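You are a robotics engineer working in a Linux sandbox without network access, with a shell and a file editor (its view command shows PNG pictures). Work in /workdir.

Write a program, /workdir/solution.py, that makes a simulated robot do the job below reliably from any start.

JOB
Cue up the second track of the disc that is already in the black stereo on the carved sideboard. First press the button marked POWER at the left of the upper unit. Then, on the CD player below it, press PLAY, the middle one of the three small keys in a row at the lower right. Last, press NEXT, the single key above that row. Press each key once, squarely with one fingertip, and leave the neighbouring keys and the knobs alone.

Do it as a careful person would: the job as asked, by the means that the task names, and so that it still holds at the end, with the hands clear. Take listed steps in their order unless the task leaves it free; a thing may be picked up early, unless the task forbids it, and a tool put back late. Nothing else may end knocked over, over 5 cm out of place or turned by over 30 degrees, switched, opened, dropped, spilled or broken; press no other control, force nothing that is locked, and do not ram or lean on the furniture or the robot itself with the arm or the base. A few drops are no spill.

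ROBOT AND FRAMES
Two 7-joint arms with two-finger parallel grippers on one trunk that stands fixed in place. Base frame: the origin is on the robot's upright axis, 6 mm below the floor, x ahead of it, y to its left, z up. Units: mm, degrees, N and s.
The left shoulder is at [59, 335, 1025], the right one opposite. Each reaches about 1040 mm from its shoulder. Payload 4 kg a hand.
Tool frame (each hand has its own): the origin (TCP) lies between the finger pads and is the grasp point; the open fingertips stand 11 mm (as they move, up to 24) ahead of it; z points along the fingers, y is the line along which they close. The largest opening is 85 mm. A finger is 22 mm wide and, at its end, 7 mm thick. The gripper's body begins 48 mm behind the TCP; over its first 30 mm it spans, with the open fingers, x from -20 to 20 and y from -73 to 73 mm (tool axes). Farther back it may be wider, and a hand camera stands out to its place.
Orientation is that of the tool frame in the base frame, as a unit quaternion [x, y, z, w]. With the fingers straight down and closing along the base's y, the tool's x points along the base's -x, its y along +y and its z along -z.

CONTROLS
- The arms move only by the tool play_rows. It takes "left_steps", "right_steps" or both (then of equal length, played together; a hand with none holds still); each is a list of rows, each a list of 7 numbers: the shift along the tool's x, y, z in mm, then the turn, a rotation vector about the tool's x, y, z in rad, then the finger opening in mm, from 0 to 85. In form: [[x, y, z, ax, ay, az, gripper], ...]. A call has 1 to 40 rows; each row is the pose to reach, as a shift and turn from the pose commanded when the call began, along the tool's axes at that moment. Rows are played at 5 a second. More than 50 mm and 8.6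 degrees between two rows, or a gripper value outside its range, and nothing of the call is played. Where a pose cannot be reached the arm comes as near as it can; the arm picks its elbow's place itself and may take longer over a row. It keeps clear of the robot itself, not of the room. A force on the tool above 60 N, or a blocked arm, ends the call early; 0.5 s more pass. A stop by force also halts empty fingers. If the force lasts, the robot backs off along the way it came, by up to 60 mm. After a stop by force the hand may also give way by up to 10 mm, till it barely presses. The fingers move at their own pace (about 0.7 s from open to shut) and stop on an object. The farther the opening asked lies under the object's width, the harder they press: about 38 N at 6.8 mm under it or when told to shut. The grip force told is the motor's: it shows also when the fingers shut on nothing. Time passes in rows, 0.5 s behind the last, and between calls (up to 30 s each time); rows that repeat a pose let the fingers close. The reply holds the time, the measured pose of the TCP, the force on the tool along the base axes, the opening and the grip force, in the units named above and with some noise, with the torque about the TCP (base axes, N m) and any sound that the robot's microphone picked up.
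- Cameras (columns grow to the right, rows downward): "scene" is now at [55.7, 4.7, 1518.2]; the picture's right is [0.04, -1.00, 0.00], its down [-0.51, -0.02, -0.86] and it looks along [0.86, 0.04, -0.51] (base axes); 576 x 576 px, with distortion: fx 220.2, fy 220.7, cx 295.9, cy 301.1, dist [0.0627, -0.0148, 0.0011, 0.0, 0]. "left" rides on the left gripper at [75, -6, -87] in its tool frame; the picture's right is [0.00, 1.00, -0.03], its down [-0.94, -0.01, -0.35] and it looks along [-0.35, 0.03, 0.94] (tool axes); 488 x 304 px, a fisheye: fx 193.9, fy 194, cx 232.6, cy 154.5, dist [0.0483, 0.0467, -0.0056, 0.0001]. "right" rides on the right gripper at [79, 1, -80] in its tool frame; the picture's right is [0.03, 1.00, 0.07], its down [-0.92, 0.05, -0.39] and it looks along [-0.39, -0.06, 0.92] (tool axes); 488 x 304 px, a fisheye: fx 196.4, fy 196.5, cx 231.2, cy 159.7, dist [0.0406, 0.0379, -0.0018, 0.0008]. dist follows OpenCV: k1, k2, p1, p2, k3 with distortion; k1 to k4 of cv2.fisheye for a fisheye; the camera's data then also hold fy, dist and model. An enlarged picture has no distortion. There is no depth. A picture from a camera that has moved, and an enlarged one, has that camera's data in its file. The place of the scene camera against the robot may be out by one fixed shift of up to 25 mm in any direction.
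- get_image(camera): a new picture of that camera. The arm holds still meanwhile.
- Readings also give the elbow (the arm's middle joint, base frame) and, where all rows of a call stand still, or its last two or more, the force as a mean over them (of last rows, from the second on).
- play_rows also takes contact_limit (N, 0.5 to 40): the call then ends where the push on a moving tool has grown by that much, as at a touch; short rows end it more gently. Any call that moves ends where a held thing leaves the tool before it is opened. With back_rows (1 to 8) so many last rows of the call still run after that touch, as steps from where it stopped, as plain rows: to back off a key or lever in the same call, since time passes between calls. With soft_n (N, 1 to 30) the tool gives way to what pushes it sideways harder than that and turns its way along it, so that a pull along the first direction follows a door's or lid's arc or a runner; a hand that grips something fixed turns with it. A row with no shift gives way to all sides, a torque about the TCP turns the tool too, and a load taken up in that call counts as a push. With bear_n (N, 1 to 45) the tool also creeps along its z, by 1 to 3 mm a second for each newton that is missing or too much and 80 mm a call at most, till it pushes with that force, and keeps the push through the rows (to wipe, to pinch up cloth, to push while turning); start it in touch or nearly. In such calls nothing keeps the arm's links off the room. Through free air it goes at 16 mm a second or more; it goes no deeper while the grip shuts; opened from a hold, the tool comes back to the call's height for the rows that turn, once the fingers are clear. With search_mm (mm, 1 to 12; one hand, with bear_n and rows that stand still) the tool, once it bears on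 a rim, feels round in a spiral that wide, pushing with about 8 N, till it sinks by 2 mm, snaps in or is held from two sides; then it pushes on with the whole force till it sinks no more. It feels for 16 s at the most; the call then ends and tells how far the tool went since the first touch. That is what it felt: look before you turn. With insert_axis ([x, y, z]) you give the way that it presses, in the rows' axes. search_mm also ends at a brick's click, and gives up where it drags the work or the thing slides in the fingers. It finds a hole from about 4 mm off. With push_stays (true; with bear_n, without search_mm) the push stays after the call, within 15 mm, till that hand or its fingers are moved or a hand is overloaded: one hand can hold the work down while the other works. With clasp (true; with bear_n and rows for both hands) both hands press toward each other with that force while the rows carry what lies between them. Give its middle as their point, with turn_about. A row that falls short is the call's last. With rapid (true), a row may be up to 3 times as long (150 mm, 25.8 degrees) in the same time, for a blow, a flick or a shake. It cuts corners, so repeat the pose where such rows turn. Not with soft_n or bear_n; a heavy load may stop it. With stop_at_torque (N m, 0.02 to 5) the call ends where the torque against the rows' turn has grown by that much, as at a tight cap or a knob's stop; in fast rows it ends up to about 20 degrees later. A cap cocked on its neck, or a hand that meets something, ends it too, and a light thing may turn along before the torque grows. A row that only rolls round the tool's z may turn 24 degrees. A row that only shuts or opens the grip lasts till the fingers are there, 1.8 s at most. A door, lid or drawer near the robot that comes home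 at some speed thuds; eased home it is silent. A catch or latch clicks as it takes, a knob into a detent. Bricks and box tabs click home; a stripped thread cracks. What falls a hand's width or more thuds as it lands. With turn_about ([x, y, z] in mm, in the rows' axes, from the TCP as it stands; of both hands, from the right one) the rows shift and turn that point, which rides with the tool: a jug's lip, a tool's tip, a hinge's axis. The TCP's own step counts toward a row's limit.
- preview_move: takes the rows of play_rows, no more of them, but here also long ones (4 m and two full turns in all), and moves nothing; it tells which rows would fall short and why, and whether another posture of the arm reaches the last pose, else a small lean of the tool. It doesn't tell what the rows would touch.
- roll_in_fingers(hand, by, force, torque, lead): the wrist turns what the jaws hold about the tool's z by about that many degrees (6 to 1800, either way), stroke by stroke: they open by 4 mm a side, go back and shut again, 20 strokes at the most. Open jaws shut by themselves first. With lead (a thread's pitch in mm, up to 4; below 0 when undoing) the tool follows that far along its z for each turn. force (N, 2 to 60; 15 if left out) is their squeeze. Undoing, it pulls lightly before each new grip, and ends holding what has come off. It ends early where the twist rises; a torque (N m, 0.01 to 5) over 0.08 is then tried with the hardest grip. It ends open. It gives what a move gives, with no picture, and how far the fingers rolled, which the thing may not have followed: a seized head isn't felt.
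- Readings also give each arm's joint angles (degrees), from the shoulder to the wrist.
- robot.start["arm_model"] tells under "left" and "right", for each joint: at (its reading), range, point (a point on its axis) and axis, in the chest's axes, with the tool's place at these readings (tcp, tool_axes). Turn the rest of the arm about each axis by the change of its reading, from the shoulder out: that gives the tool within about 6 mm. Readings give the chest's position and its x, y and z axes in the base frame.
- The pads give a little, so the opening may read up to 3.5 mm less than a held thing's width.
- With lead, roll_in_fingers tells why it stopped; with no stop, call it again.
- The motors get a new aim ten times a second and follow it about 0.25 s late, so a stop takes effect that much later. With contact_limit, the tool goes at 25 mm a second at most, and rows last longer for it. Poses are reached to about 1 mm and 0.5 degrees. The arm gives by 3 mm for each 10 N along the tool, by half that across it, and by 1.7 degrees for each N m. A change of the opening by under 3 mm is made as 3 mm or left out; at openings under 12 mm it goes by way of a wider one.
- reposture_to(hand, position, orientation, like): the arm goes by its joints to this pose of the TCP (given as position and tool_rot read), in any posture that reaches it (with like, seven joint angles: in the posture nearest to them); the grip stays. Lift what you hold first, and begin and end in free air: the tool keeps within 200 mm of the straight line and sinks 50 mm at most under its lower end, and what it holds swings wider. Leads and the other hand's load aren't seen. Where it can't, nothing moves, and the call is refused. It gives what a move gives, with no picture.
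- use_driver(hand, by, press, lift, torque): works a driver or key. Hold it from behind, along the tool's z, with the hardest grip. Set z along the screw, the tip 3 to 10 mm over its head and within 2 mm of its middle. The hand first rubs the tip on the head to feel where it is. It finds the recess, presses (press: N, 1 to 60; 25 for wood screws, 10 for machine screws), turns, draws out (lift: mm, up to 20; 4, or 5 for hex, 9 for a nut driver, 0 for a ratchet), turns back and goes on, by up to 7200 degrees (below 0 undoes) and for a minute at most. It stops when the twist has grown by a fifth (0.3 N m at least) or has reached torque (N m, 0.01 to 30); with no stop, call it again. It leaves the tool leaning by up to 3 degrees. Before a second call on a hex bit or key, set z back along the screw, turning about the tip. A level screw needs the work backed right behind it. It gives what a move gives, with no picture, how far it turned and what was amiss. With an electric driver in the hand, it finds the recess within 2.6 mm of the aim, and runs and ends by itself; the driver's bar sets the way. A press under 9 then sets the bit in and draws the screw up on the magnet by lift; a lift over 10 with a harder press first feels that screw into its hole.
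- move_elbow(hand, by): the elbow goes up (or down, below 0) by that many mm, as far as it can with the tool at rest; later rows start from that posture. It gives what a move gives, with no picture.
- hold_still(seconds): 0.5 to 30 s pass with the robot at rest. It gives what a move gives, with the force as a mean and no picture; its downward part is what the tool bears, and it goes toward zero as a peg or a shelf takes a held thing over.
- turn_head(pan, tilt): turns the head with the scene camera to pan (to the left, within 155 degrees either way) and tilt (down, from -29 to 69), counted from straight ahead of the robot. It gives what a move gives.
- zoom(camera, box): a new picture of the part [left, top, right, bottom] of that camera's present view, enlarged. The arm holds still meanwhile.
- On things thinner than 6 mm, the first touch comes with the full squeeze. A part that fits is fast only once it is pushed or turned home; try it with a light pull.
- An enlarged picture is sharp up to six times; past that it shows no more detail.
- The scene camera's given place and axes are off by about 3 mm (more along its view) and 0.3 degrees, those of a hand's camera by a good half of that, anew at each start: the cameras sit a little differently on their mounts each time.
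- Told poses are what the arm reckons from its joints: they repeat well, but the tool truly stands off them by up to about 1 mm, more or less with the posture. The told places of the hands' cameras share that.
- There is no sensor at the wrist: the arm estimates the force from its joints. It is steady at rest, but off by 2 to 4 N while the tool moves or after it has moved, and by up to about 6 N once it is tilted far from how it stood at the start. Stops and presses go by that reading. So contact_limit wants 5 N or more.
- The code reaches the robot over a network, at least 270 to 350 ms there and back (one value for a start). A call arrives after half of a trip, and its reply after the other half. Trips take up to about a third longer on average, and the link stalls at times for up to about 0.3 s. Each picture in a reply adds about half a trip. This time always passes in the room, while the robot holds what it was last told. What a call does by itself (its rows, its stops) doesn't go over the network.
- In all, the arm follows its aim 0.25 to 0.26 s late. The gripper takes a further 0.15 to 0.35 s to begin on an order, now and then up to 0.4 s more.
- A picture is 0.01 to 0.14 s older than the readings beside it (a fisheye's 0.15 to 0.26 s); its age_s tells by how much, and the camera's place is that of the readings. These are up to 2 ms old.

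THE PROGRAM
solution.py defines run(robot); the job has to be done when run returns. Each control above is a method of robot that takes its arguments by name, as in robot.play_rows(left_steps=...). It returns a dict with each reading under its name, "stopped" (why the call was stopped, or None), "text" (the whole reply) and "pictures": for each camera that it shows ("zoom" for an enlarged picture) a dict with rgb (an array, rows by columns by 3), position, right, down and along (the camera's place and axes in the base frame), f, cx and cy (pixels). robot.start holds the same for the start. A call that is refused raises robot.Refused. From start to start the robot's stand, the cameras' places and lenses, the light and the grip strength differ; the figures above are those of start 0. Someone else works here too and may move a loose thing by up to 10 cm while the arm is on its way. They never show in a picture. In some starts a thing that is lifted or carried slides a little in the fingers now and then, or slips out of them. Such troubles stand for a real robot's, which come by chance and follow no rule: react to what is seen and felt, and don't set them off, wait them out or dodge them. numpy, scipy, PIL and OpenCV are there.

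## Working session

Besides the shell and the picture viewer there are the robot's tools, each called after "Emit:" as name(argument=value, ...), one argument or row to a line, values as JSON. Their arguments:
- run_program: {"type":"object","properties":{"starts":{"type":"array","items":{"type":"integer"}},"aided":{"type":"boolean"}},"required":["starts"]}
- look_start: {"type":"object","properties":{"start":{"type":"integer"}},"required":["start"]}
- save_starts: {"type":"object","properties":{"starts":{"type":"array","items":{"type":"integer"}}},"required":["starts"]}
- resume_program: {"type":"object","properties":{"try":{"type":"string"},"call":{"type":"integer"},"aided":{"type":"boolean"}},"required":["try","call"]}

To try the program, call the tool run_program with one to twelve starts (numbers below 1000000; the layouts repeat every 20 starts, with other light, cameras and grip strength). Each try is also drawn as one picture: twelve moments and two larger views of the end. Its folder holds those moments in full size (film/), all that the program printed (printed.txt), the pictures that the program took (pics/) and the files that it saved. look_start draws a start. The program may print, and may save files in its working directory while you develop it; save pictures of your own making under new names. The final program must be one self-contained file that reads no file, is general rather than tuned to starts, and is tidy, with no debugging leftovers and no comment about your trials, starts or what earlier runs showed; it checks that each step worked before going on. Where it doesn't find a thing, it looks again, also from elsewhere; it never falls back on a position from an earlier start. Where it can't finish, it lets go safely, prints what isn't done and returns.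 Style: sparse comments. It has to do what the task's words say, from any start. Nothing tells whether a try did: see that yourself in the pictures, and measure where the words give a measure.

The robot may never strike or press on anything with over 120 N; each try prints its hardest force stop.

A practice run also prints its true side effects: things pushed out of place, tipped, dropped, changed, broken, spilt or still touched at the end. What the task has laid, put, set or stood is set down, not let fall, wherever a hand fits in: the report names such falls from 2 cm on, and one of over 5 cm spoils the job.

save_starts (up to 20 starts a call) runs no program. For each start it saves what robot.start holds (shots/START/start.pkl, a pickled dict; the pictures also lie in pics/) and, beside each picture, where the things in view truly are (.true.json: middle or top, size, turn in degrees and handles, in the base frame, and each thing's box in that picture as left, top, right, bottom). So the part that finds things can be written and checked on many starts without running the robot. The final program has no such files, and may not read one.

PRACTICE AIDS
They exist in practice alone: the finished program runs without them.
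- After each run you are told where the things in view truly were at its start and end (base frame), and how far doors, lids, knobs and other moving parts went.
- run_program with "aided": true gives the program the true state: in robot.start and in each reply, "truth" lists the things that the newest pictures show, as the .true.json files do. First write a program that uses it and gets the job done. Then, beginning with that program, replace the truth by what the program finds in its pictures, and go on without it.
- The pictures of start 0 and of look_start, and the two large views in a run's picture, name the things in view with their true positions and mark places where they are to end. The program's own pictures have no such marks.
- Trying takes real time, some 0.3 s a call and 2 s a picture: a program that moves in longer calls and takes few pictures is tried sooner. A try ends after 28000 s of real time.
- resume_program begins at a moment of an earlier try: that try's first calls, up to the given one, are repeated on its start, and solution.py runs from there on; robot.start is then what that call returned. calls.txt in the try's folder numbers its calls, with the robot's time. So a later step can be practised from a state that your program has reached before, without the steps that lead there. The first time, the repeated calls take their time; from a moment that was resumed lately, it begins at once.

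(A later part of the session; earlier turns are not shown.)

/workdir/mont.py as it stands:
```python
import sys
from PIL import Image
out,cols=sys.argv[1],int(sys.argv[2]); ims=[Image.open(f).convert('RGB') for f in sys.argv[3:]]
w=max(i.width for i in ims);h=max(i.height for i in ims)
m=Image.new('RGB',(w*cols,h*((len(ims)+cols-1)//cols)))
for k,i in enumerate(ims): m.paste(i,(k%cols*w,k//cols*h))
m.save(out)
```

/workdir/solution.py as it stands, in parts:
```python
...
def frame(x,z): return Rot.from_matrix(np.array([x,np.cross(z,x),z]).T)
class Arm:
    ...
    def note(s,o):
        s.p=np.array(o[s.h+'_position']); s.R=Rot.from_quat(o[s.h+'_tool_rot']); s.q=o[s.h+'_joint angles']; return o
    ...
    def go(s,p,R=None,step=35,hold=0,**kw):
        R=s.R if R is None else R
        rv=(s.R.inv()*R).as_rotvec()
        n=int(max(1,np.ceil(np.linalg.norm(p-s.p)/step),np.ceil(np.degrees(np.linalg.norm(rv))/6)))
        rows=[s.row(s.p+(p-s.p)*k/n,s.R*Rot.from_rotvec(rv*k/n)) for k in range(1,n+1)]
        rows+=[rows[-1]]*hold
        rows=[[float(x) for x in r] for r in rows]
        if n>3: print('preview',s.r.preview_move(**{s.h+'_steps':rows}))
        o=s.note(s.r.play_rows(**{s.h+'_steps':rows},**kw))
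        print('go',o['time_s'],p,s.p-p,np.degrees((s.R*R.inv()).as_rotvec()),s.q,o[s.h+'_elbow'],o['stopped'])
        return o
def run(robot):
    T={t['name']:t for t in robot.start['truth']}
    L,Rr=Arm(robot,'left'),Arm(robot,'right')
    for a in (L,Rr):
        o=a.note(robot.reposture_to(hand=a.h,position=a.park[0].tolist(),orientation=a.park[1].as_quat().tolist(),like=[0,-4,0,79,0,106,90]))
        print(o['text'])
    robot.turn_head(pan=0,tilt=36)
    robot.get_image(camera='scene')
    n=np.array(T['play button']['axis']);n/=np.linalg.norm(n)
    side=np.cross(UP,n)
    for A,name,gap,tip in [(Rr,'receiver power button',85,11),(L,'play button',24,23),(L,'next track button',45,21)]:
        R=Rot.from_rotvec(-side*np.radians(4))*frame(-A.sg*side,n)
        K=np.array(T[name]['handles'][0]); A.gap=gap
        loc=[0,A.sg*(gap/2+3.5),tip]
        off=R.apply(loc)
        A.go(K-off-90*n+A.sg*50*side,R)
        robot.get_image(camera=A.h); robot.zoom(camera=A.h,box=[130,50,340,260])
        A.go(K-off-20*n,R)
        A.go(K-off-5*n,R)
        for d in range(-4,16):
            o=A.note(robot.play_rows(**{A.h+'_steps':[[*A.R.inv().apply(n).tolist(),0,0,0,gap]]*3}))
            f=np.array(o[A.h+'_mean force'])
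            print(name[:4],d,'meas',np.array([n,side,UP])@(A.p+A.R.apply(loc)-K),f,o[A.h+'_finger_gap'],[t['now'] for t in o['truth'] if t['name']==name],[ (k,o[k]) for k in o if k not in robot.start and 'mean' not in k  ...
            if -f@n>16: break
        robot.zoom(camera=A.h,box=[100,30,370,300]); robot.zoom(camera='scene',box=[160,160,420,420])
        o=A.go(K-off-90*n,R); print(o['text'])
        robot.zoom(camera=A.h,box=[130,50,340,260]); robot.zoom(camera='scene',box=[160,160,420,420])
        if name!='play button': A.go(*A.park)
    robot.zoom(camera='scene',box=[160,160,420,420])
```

```bash
cd /workdir; grep -E "meas|preview|^go|sound|joint angles|time_s" runs/005_start2/printed.txt | cut -c1-150 | sed "s/'every row is in reach': .*//" ; ls runs/005_start2/pics/*.png | xargs -n1 basename | tr '\n' ' '
```

```text
time_s: 12.3
left_joint angles: [1.6, -4.4, 1.8, 78.7, 0.0, 105.8, 90.2]
right_joint angles: [38.4, -0.9, 12.5, 67.3, 0.2, 113.5, 154.0]
time_s: 16.4
left_joint angles: [1.6, -4.4, 1.8, 78.7, 0.0, 105.8, 90.1]
right_joint angles: [2.7, -4.6, 2.9, 78.8, 0.0, 105.8, 90.4]
preview {'stopped': None, 'text': 'every row is in reach', 
go 22.9 [ 508.6   71.4 1197.1] [ 0.5  0.7 -2.1] [ 0.1  0.3 -0.2] [45.0, 37.7, -41.0, 100.5, 115.4, 102.5, -36.9] [244.0, -155.0, 1360.0] None
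go 25.2 [ 581.9  116.4 1197.1] [ 1.7 -1.4  1.6] [-0.2 -0.1 -0.4] [44.3, 43.5, -36.5, 86.2, 120.9, 93.8, -29.9] [270.0, -133.9, 1332.0] None
go 26.1 [ 596.9  115.3 1197.1] [-1.3  0.4 -0.5] [-0.3 -0.1  0.3] [43.2, 43.8, -36.1, 85.9, 121.9, 91.9, -30.1] [275.0, -137.3, 1331.0] None
rece -4 meas [-4.8  0.1 -0.6] [2.2 0.3 0.7] 85.1 [-0.0] []
rece -3 meas [-3.8  0.1 -0.7] [1.7 0.5 0.8] 85.1 [-0.0] []
rece -2 meas [-2.8  0.3 -0.9] [1.6 0.9 1. ] 85.1 [-0.0] []
rece -1 meas [-1.9  0.2 -1. ] [2.1 1.1 1.2] 85.1 [-0.0] []
rece 0 meas [-0.8  0.2 -0.9] [2.  1.  1.5] 85.1 [-0.0] []
rece 1 meas [ 0.2  0.5 -1. ] [1.9 0.6 0.9] 85.1 [-0.0] []
rece 2 meas [ 0.8  1.  -0.8] [1.2 0.7 1.2] 85.1 [0.3] []
rece 3 meas [ 1.8  0.3 -1.3] [0.7 0.3 1. ] 85.1 [1.4] []
rece 4 meas [ 2.3  0.2 -1.3] [ 0.5 -0.5  1.2] 85.1 [1.8] []
rece 5 meas [ 3.9  0.3 -1.3] [-0.1 -0.1  1.6] 85.1 [3.1] [('heard', 'click')]
rece 6 meas [ 4.6  0.5 -1.3] [-0.9 -0.1  1.7] 85.1 [4.0] []
rece 7 meas [ 4.9  0.5 -1.6] [-1.9 -0.4  1.6] 85.6 [4.0] []
rece 8 meas [ 4.9  0.5 -1.5] [-2.2 -0.5  1.5] 85.6 [4.0] []
rece 9 meas [ 5.2  0.4 -2. ] [-4.1 -1.5  0.4] 85.6 [4.0] []
rece 10 meas [ 5.6  0.4 -2.9] [-5.6 -2.3 -0.1] 86.0 [4.0] []
rece 11 meas [ 5.9  0.4 -3.3] [-5.9 -1.6 -0.7] 86.0 [4.0] []
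rece 12 meas [ 6.7  0.4 -4.4] [-7.  -2.7 -1.8] 86.5 [4.0] []
rece 13 meas [ 7.2  0.4 -5.2] [-7.1 -1.6 -2.2] 86.5 [4.0] []
rece 14 meas [ 7.5  0.4 -5.4] [-9.3 -2.7 -2.9] 86.9 [4.0] []
rece 15 meas [ 7.4  0.5 -5.4] [-9.8 -3.  -2.9] 86.9 [4.0] []
go 56.2 [ 512.1  121.3 1197.1] [ 6.3 -1.7  2.4] [ 0.3 -1.1  0.1] [48.9, 42.3, -38.9, 91.1, 118.5, 102.0, -32.6] [248.9, -123.0, 1339.0] None
time_s: 56.2
left_joint angles: [1.6, -4.4, 1.9, 78.6, 0.0, 105.8, 90.1]
right_joint angles: [48.9, 42.3, -38.9, 91.1, 118.5, 102.0, -32.6]
preview {'stopped': None, 'text': 'every row is in reach', 
go 61.7 [ 330. -330. 1220.] [-0.7  1.6 -0.6] [ 0.2 -0.4 -0.1] [5.0, -5.0, 4.6, 79.3, 0.1, 105.3, 89.4] [24.1, -339.2, 1443.9] None
preview {'stopped': None, 'text': 'every row is in reach', 
go 70.0 [ 465.7 -116.2 1000.9] [-0.4  1.4 -1.7] [ 0.2 -0.2 -0.1] [80.6, 53.3, 5.4, 108.9, 105.9, 84.9, -73.8] [119.9, -1.8, 1276.0] None
go 72.2 [ 532.1 -170.9 1000.9] [ 0.3 -0.2 -0.5] [0.2 0.2 0.3] [75.9, 57.1, 7.9, 93.5, 108.3, 77.2, -64.3] [150.8, -12.1, 1251.9] None
go 74.0 [ 547.  -172.  1000.9] [-0.8 -1.   1. ] [-0.2  0.1 -0.4] [74.6, 57.3, 8.3, 92.8, 110.0, 75.9, -64.8] [158.9, -10.2, 1251.8] None
play -4 meas [-4.6 -1.   0.7] [-1.2  2.  -2.4] 24.0 [-0.0] []
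play -3 meas [-3.6 -0.6  1. ] [-1.6  1.9 -2.4] 24.0 [-0.0] []
play -2 meas [-2.5 -0.8  0.7] [-1.7  1.9 -1.7] 24.0 [-0.0] []
play -1 meas [-1.5 -0.7  0.7] [-1.5  2.  -1.9] 24.0 [-0.0] []
play 0 meas [-0.7 -0.7  0.6] [-2.3  1.9 -1.8] 24.0 [-0.0] []
play 1 meas [ 0.1 -0.5  0.5] [-3.1  2.2 -2. ] 24.0 [0.8] []
play 2 meas [ 1.5 -0.5  0.5] [-4.   2.4 -1.9] 24.0 [2.0] []
play 3 meas [ 1.5 -0.5  0.6] [-4.2  2.2 -1.9] 24.0 [2.0] []
play 4 meas [ 2.4 -0.6  0.5] [-4.7  2.5 -1.7] 24.0 [2.9] [('heard', 'click')]
play 5 meas [ 3.5 -0.6  0.1] [-5.5  2.8 -1.1] 24.0 [4.0] []
play 6 meas [ 3.5 -0.6  0.3] [-6.2  3.1 -1.2] 24.0 [4.0] []
play 7 meas [ 3.7 -0.6 -0.5] [-8.1  3.8 -1.6] 24.0 [4.0] []
play 8 meas [ 4.1 -0.6 -1.6] [-9.3  4.2 -1.5] 24.4 [4.0] []
play 9 meas [ 4.1 -0.7 -1.4] [-9.9  4.5 -1.8] 24.4 [4.0] []
play 10 meas [ 4.7 -0.8 -2.6] [-11.1   5.2  -2.4] 24.9 [4.0] []
play 11 meas [ 5.3 -0.7 -3.7] [-12.2   5.8  -3.1] 25.3 [4.0] []
play 12 meas [ 5.4 -0.7 -3.8] [-12.9   6.   -3.6] 25.3 [4.0] []
play 13 meas [ 5.8 -0.5 -5. ] [-14.1   6.6  -4.6] 25.5 [4.0] []
play 14 meas [ 6.8 -0.6 -6.9] [-15.2   8.7  -5.9] 26.0 [4.0] []
play 15 meas [ 7.  -0.6 -7.3] [-15.1   8.1  -6.4] 26.4 [4.0] []
go 104.9 [ 462.3 -166.  1000.9] [ 7.3 -0.4  5.1] [-0.3 -1.   0. ] [81.5, 55.7, 5.8, 98.4, 104.4, 83.5, -66.3] [116.9, -13.1, 1261.2] None
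time_s: 104.9
left_joint angles: [81.5, 55.7, 5.8, 98.4, 104.4, 83.5, -66.3]
right_joint angles: [5.1, -4.9, 4.4, 79.3, 0.3, 105.4, 89.3]
go 107.1 [ 467.  -116.2 1066.5] [0.6 0.2 0. ] [-0.3 -0.2 -0.1] [80.7, 44.4, 5.9, 109.1, 106.0, 82.4, -65.9] [113.2, 39.9, 1325.0] None
go 109.3 [ 533.3 -171.  1066.5] [-0.  -0.2 -0.5] [0.2 0.2 0.5] [75.4, 49.7, 7.2, 93.6, 107.9, 75.5, -57.0] [146.0, 20.1, 1296.0] None
go 110.3 [ 548.3 -172.1 1066.5] [-0.3 -0.  -0.1] [-0.3  0.2 -0.4] [74.0, 49.9, 7.6, 93.0, 109.6, 73.9, -57.9] [153.9, 22.1, 1294.9] None
next -4 meas [-4.3 -0.3 -0.1] [-2.4  0.8 -1.8] 44.9 [-0.0] []
next -3 meas [-3.3 -0.1 -0.1] [-1.9  0.8 -1.1] 44.9 [-0.0] []
next -2 meas [-2.4  0.1 -0.2] [-2.3  0.6 -1. ] 44.9 [-0.0] []
next -1 meas [-1.3  0.  -0.3] [-2.   0.9 -1.1] 44.9 [-0.0] []
next 0 meas [-0.7 -1.1 -0.2] [-2.6  2.1 -0.5] 44.9 [0.0] []
next 1 meas [ 0.2 -0.8 -0.3] [-3.1  2.1 -0.6] 44.9 [0.6] []
next 2 meas [ 1.4 -1.  -0.5] [-3.9  2.1 -0.5] 45.1 [1.8] []
next 3 meas [ 1.7 -1.  -0.4] [-4.   2.  -0.5] 45.1 [2.1] []
next 4 meas [ 2.7 -1.  -0.2] [-4.7  2.2 -0.4] 45.1 [3.1] [('heard', 'click')]
next 5 meas [ 3.5 -1.1 -0.1] [-5.   2.5 -0.4] 45.1 [3.9] []
next 6 meas [ 3.6 -1.1 -0.3] [-6.2  3.  -0.3] 45.1 [4.0] []
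next 7 meas [ 4.2 -0.7 -1. ] [-7.8  3.8 -0.8] 45.1 [4.0] []
next 8 meas [ 4.3 -0.8 -1.4] [-8.4  4.2 -1.1] 45.5 [4.0] []
next 9 meas [ 4.5 -1.2 -2.4] [-9.2  4.4 -1.3] 45.5 [4.0] []
next 10 meas [ 5.2 -0.9 -3.4] [-10.6   5.3  -1.9] 46.0 [4.0] []
next 11 meas [ 5.5 -1.  -3.9] [-11.1   5.7  -2.3] 46.4 [4.0] []
next 12 meas [ 6.1 -0.9 -5.3] [-11.8   5.5  -2.9] 46.9 [4.0] []
next 13 meas [ 6.6 -0.8 -5.8] [-12.5   6.   -3.7] 46.9 [4.0] []
next 14 meas [ 7.3 -0.9 -7.2] [-12.9   6.2  -4.7] 47.3 [4.0] []
next 15 meas [ 8.1 -1.  -7.9] [-13.8   6.7  -5.8] 47.5 [4.0] []
go 140.3 [ 463.5 -166.1 1066.5] [6.6 0.9 5.6] [-0.6 -0.9  0. ] [81.8, 47.7, 6.4, 98.9, 104.0, 81.3, -59.4] [110.0, 22.1, 1306.8] None
time_s: 140.3
left_joint angles: [81.8, 47.7, 6.4, 98.9, 104.0, 81.3, -59.4]
right_joint angles: [5.1, -4.9, 4.4, 79.3, 0.3, 105.5, 89.3]
preview {'stopped': None, 'text': 'every row is in reach', 
go 145.5 [ 330.  330. 1220.] [ 0.1 -1.5  0.7] [-0.2 -0.3 -0.3] [65.5, -10.9, 51.0, 80.1, 8.7, 106.3, 77.8] [36.0, 401.1, 1439.1] None
000_left.png 000_right.png 000_scene.png 006_scene.png 009_right.png 011_zoom.png 039_zoom.png 040_zoom.png 043_zoom.png 044_zoom.png 051_left.png 052_zoom.png 080_zoom.png 081_zoom.png 084_zoom.png 085_zoom.png 087_left.png 088_zoom.png 115_zoom.png 116_zoom.png 119_zoom.png 120_zoom.png 123_zoom.png 
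```

View /workdir/runs/005_start2/film.png

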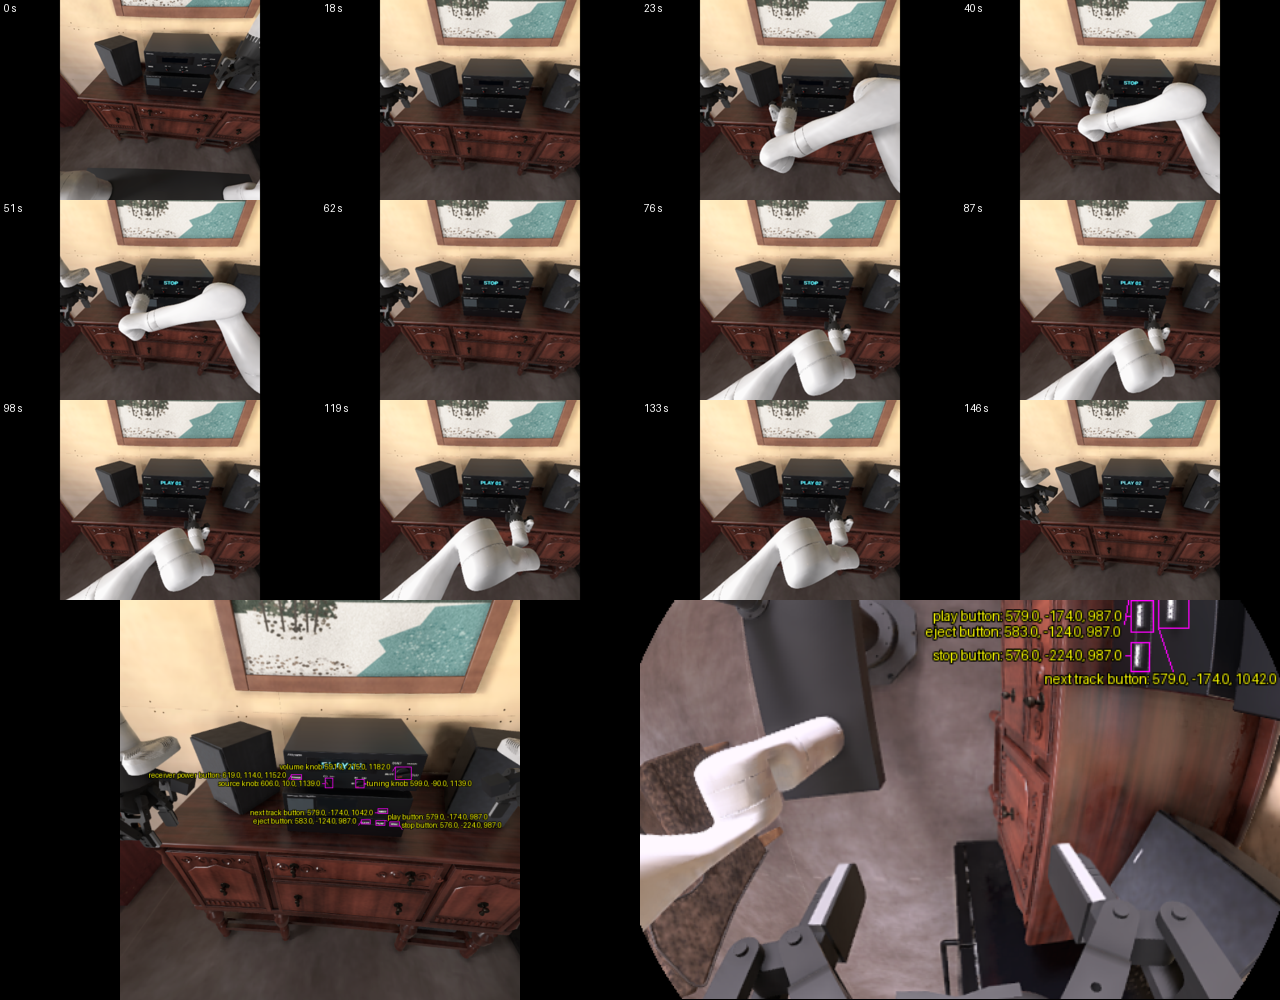

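```bash
cd /workdir/runs/005_start2/pics; python3 /workdir/mont.py /workdir/pics/m.png 4 009_right.png 011_zoom.png 039_zoom.png 044_zoom.png 051_left.png 052_zoom.png 080_zoom.png 081_zoom.png 088_zoom.png 115_zoom.png 120_zoom.png 123_zoom.png
```

```text
(no output)
```

View /workdir/pics/m.png

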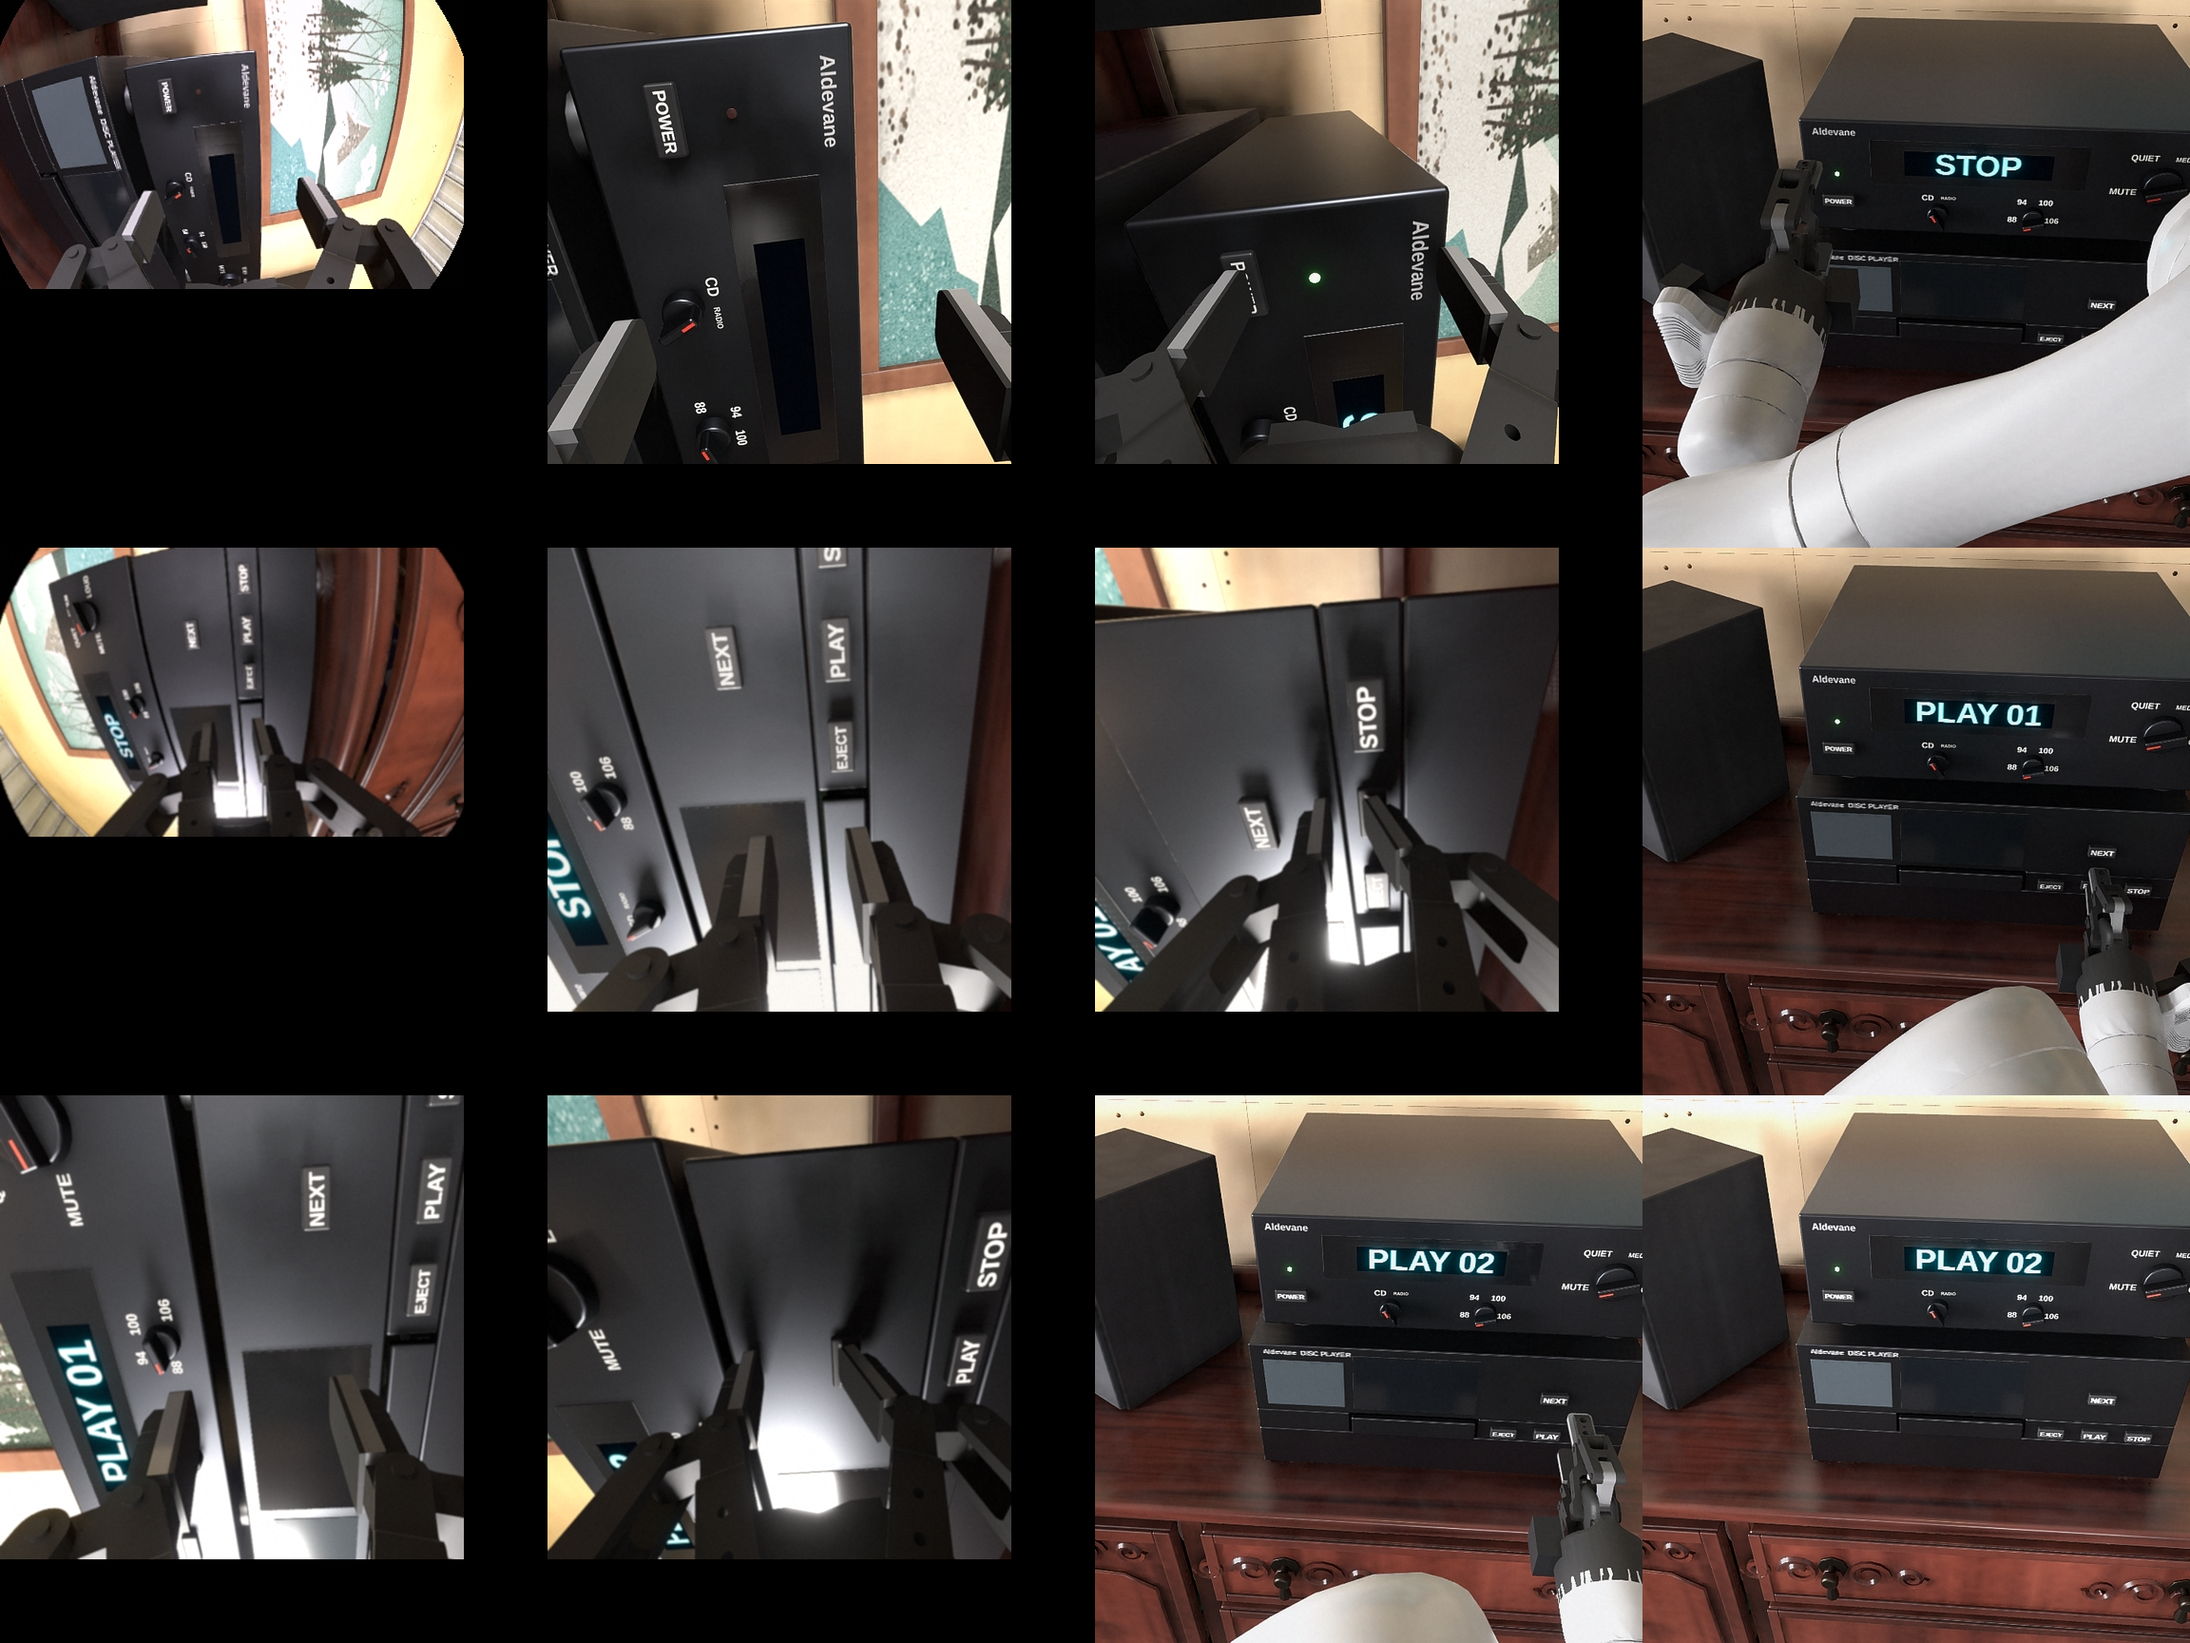

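```bash
cd /workdir; cat > dev.py <<'EOF'
import json,numpy as np,cv2
from PIL import Image
np.set_printoptions(suppress=True,precision=2,linewidth=200)
def load(f):
    p=json.load(open(f+'.json')); p={k:(np.array(v) if isinstance(v,list) else v) for k,v in p.items()}
    p['rgb']=np.array(Image.open(f+'.png').convert('RGB')); return p
EOF
cat > t1.py <<'EOF'
from dev import *
UP=np.array([0,0,1.]);n=np.array([1,-0.07,0]);n/=np.linalg.norm(n);rt=np.cross(n,UP)
def rect(p,c,w,h,s):
    K=np.array([[p['f'],0,p['cx']],[0,p['f'],p['cy']],[0,0,1]])@np.array([p['right'],p['down'],p['along']])
    o=c-rt*w/2+UP*h/2
    H=K@np.array([rt*s,-UP*s,o-p['position']]).T
    return cv2.warpPerspective(p['rgb'],H,(int(w/s),int(h/s)),flags=cv2.INTER_CUBIC|cv2.WARP_INVERSE_MAP)
d='runs/005_start2/pics/'
ims=[rect(load(d+f),np.array(c,float),50,25,.1) for f,c in [('011_zoom',[616,114,1152]),('052_zoom',[576,-174,987]),('052_zoom',[576,-174,1042]),('052_zoom',[580,-124,987]),('080_zoom',[573,-224,987])]]
ims.append(rect(load(d+'123_zoom'),np.array([610,-50,1200.]),200,100,.4))
for im in ims:
    im[125,::4]=(255,0,0); im[::4,250]=(255,0,0)
    for k in range(0,500,50): im[:8,k]=(0,255,0)
    for k in range(25,250,50): im[k,:8]=(0,255,0)
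Image.fromarray(np.vstack([np.hstack(ims[:3]),np.hstack(ims[3:])])).save('pics/m.png')
EOF
python3 t1.py
```

```text
(no output)
```

View /workdir/pics/m.png

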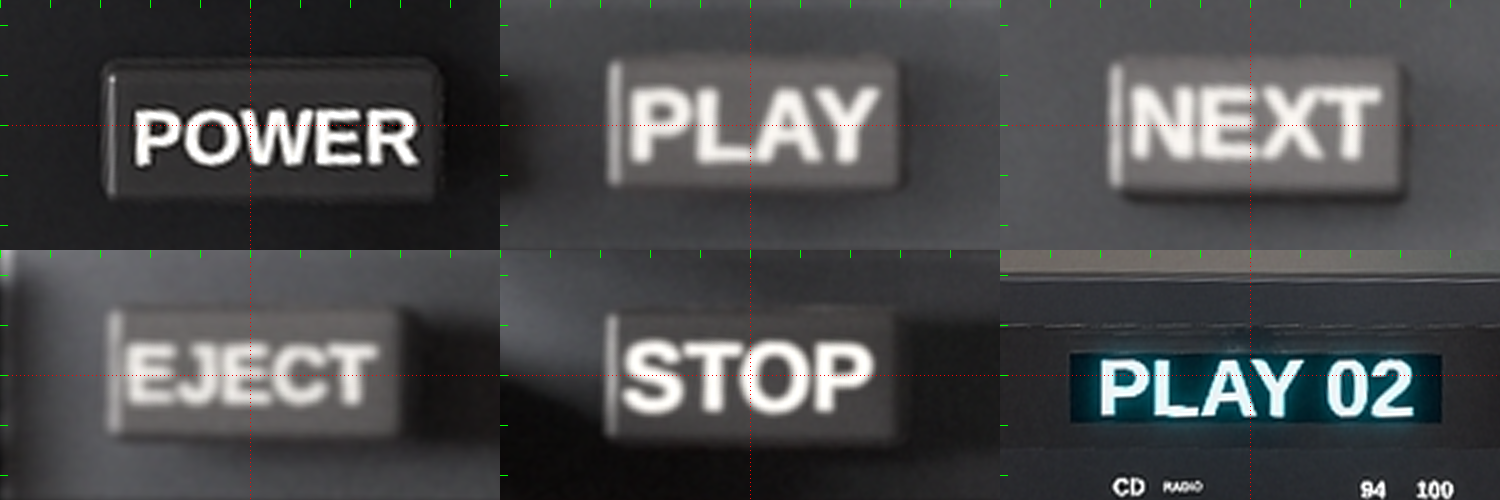

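```bash
cd /workdir; cp solution.py aided1.py; python3 - <<'EOF'
src=open('aided1.py').read()
head=src[:src.index('def run(')].replace("{s.h+'_steps':rows}))\n        o=","{s.h+'_steps':rows})['text'])\n        o=")
open('solution.py','w').write(head+'''
import json
def project(p,P):
    d=np.array([p['right'],p['down'],p['along']])@(P-p['position']); xy=d[:2]/d[2]; r=np.linalg.norm(xy); k=p['dist']
    if p['model']=='fisheye':
        t=np.arctan(r); xy=xy*t*(1+k[0]*t**2+k[1]*t**4+k[2]*t**6+k[3]*t**8)/r
    else: xy=xy*(1+k[0]*r**2+k[1]*r**4)
    return np.array([p['cx']+p['f']*xy[0],p['cy']+p['fy']*xy[1]])
def run(robot):
    rng=np.random.default_rng(int(robot.start['left_position'][0]*10))
    L,Rr=Arm(robot,'left'),Arm(robot,'right')
    print({c:(p['f'],p.get('model'),p['rgb'].shape,p.get('dist')) for c,p in robot.start['pictures'].items()})
    for a in (L,Rr):
        o=a.note(robot.reposture_to(hand=a.h,position=a.park[0].tolist(),orientation=a.park[1].as_quat().tolist(),like=[0,-4,0,79,0,106,90]))
        print('park',o['time_s'],a.p,a.q,o['stopped'])
    robot.turn_head(pan=0,tilt=36)
    o=robot.get_image(camera='scene'); p=o['pictures']['scene']
    T={t['name']:t for t in robot.start['truth']+o['truth']}
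    json.dump(T,open('truth.json','w'))
    h=p['f']*.52
    robot.zoom(camera='scene',box=[p['cx']-h,p['cy']-h,p['cx']+h,p['cy']+h])
    n=np.array(T['play button']['axis']);n/=np.linalg.norm(n)
    side=np.cross(UP,n)
    D=project(p,np.array(T['play button']['handles'][0])+25*n+125*side+208*UP); h=p['f']*.2
    for A,name in [(Rr,'receiver power button'),(L,'play button'),(L,'next track button')]:
        R=Rot.from_rotvec(-side*np.radians(4))*frame(-A.sg*side,n)
        K=np.array(T[name]['handles'][0])
        loc=[0,A.sg*46,11]
        off=R.apply(loc)
        for back,lat in ((110,85),(55,0)):
            A.go(K-off-back*n+A.sg*lat*side,R,hold=2)
            q=robot.get_image(camera=A.h)['pictures'][A.h]; u,v=project(q,K); w=q['f']*.3
            robot.zoom(camera=A.h,box=[u-w,v-w,u+w,v+w])
        A.go(K-off-20*n,R)
        A.go(K-off-10*n,R,step=4)
        print('pre',np.array([n,side,UP])@(A.p+A.R.apply(loc)-K))
        o=A.go(K-off+12*n,R,step=1,contact_limit=6)
        print('press',np.array([n,side,UP])@(A.p+A.R.apply(loc)-K),o.get('heard'),o[A.h+'_ft_force'],[t['now'] for t in o['truth'] if t['name']==name],{k:o[k] for k in o if k not in robot.start})
        o=A.go(K-off-90*n,R); print('back',o.get('heard'))
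        if name!='play button': A.go(*A.park)
        robot.zoom(camera='scene',box=[D[0]-h,D[1]-h,D[0]+h,D[1]+h])
''')
EOF
cp solution.py aided2.py
```

```text
(no output)
```

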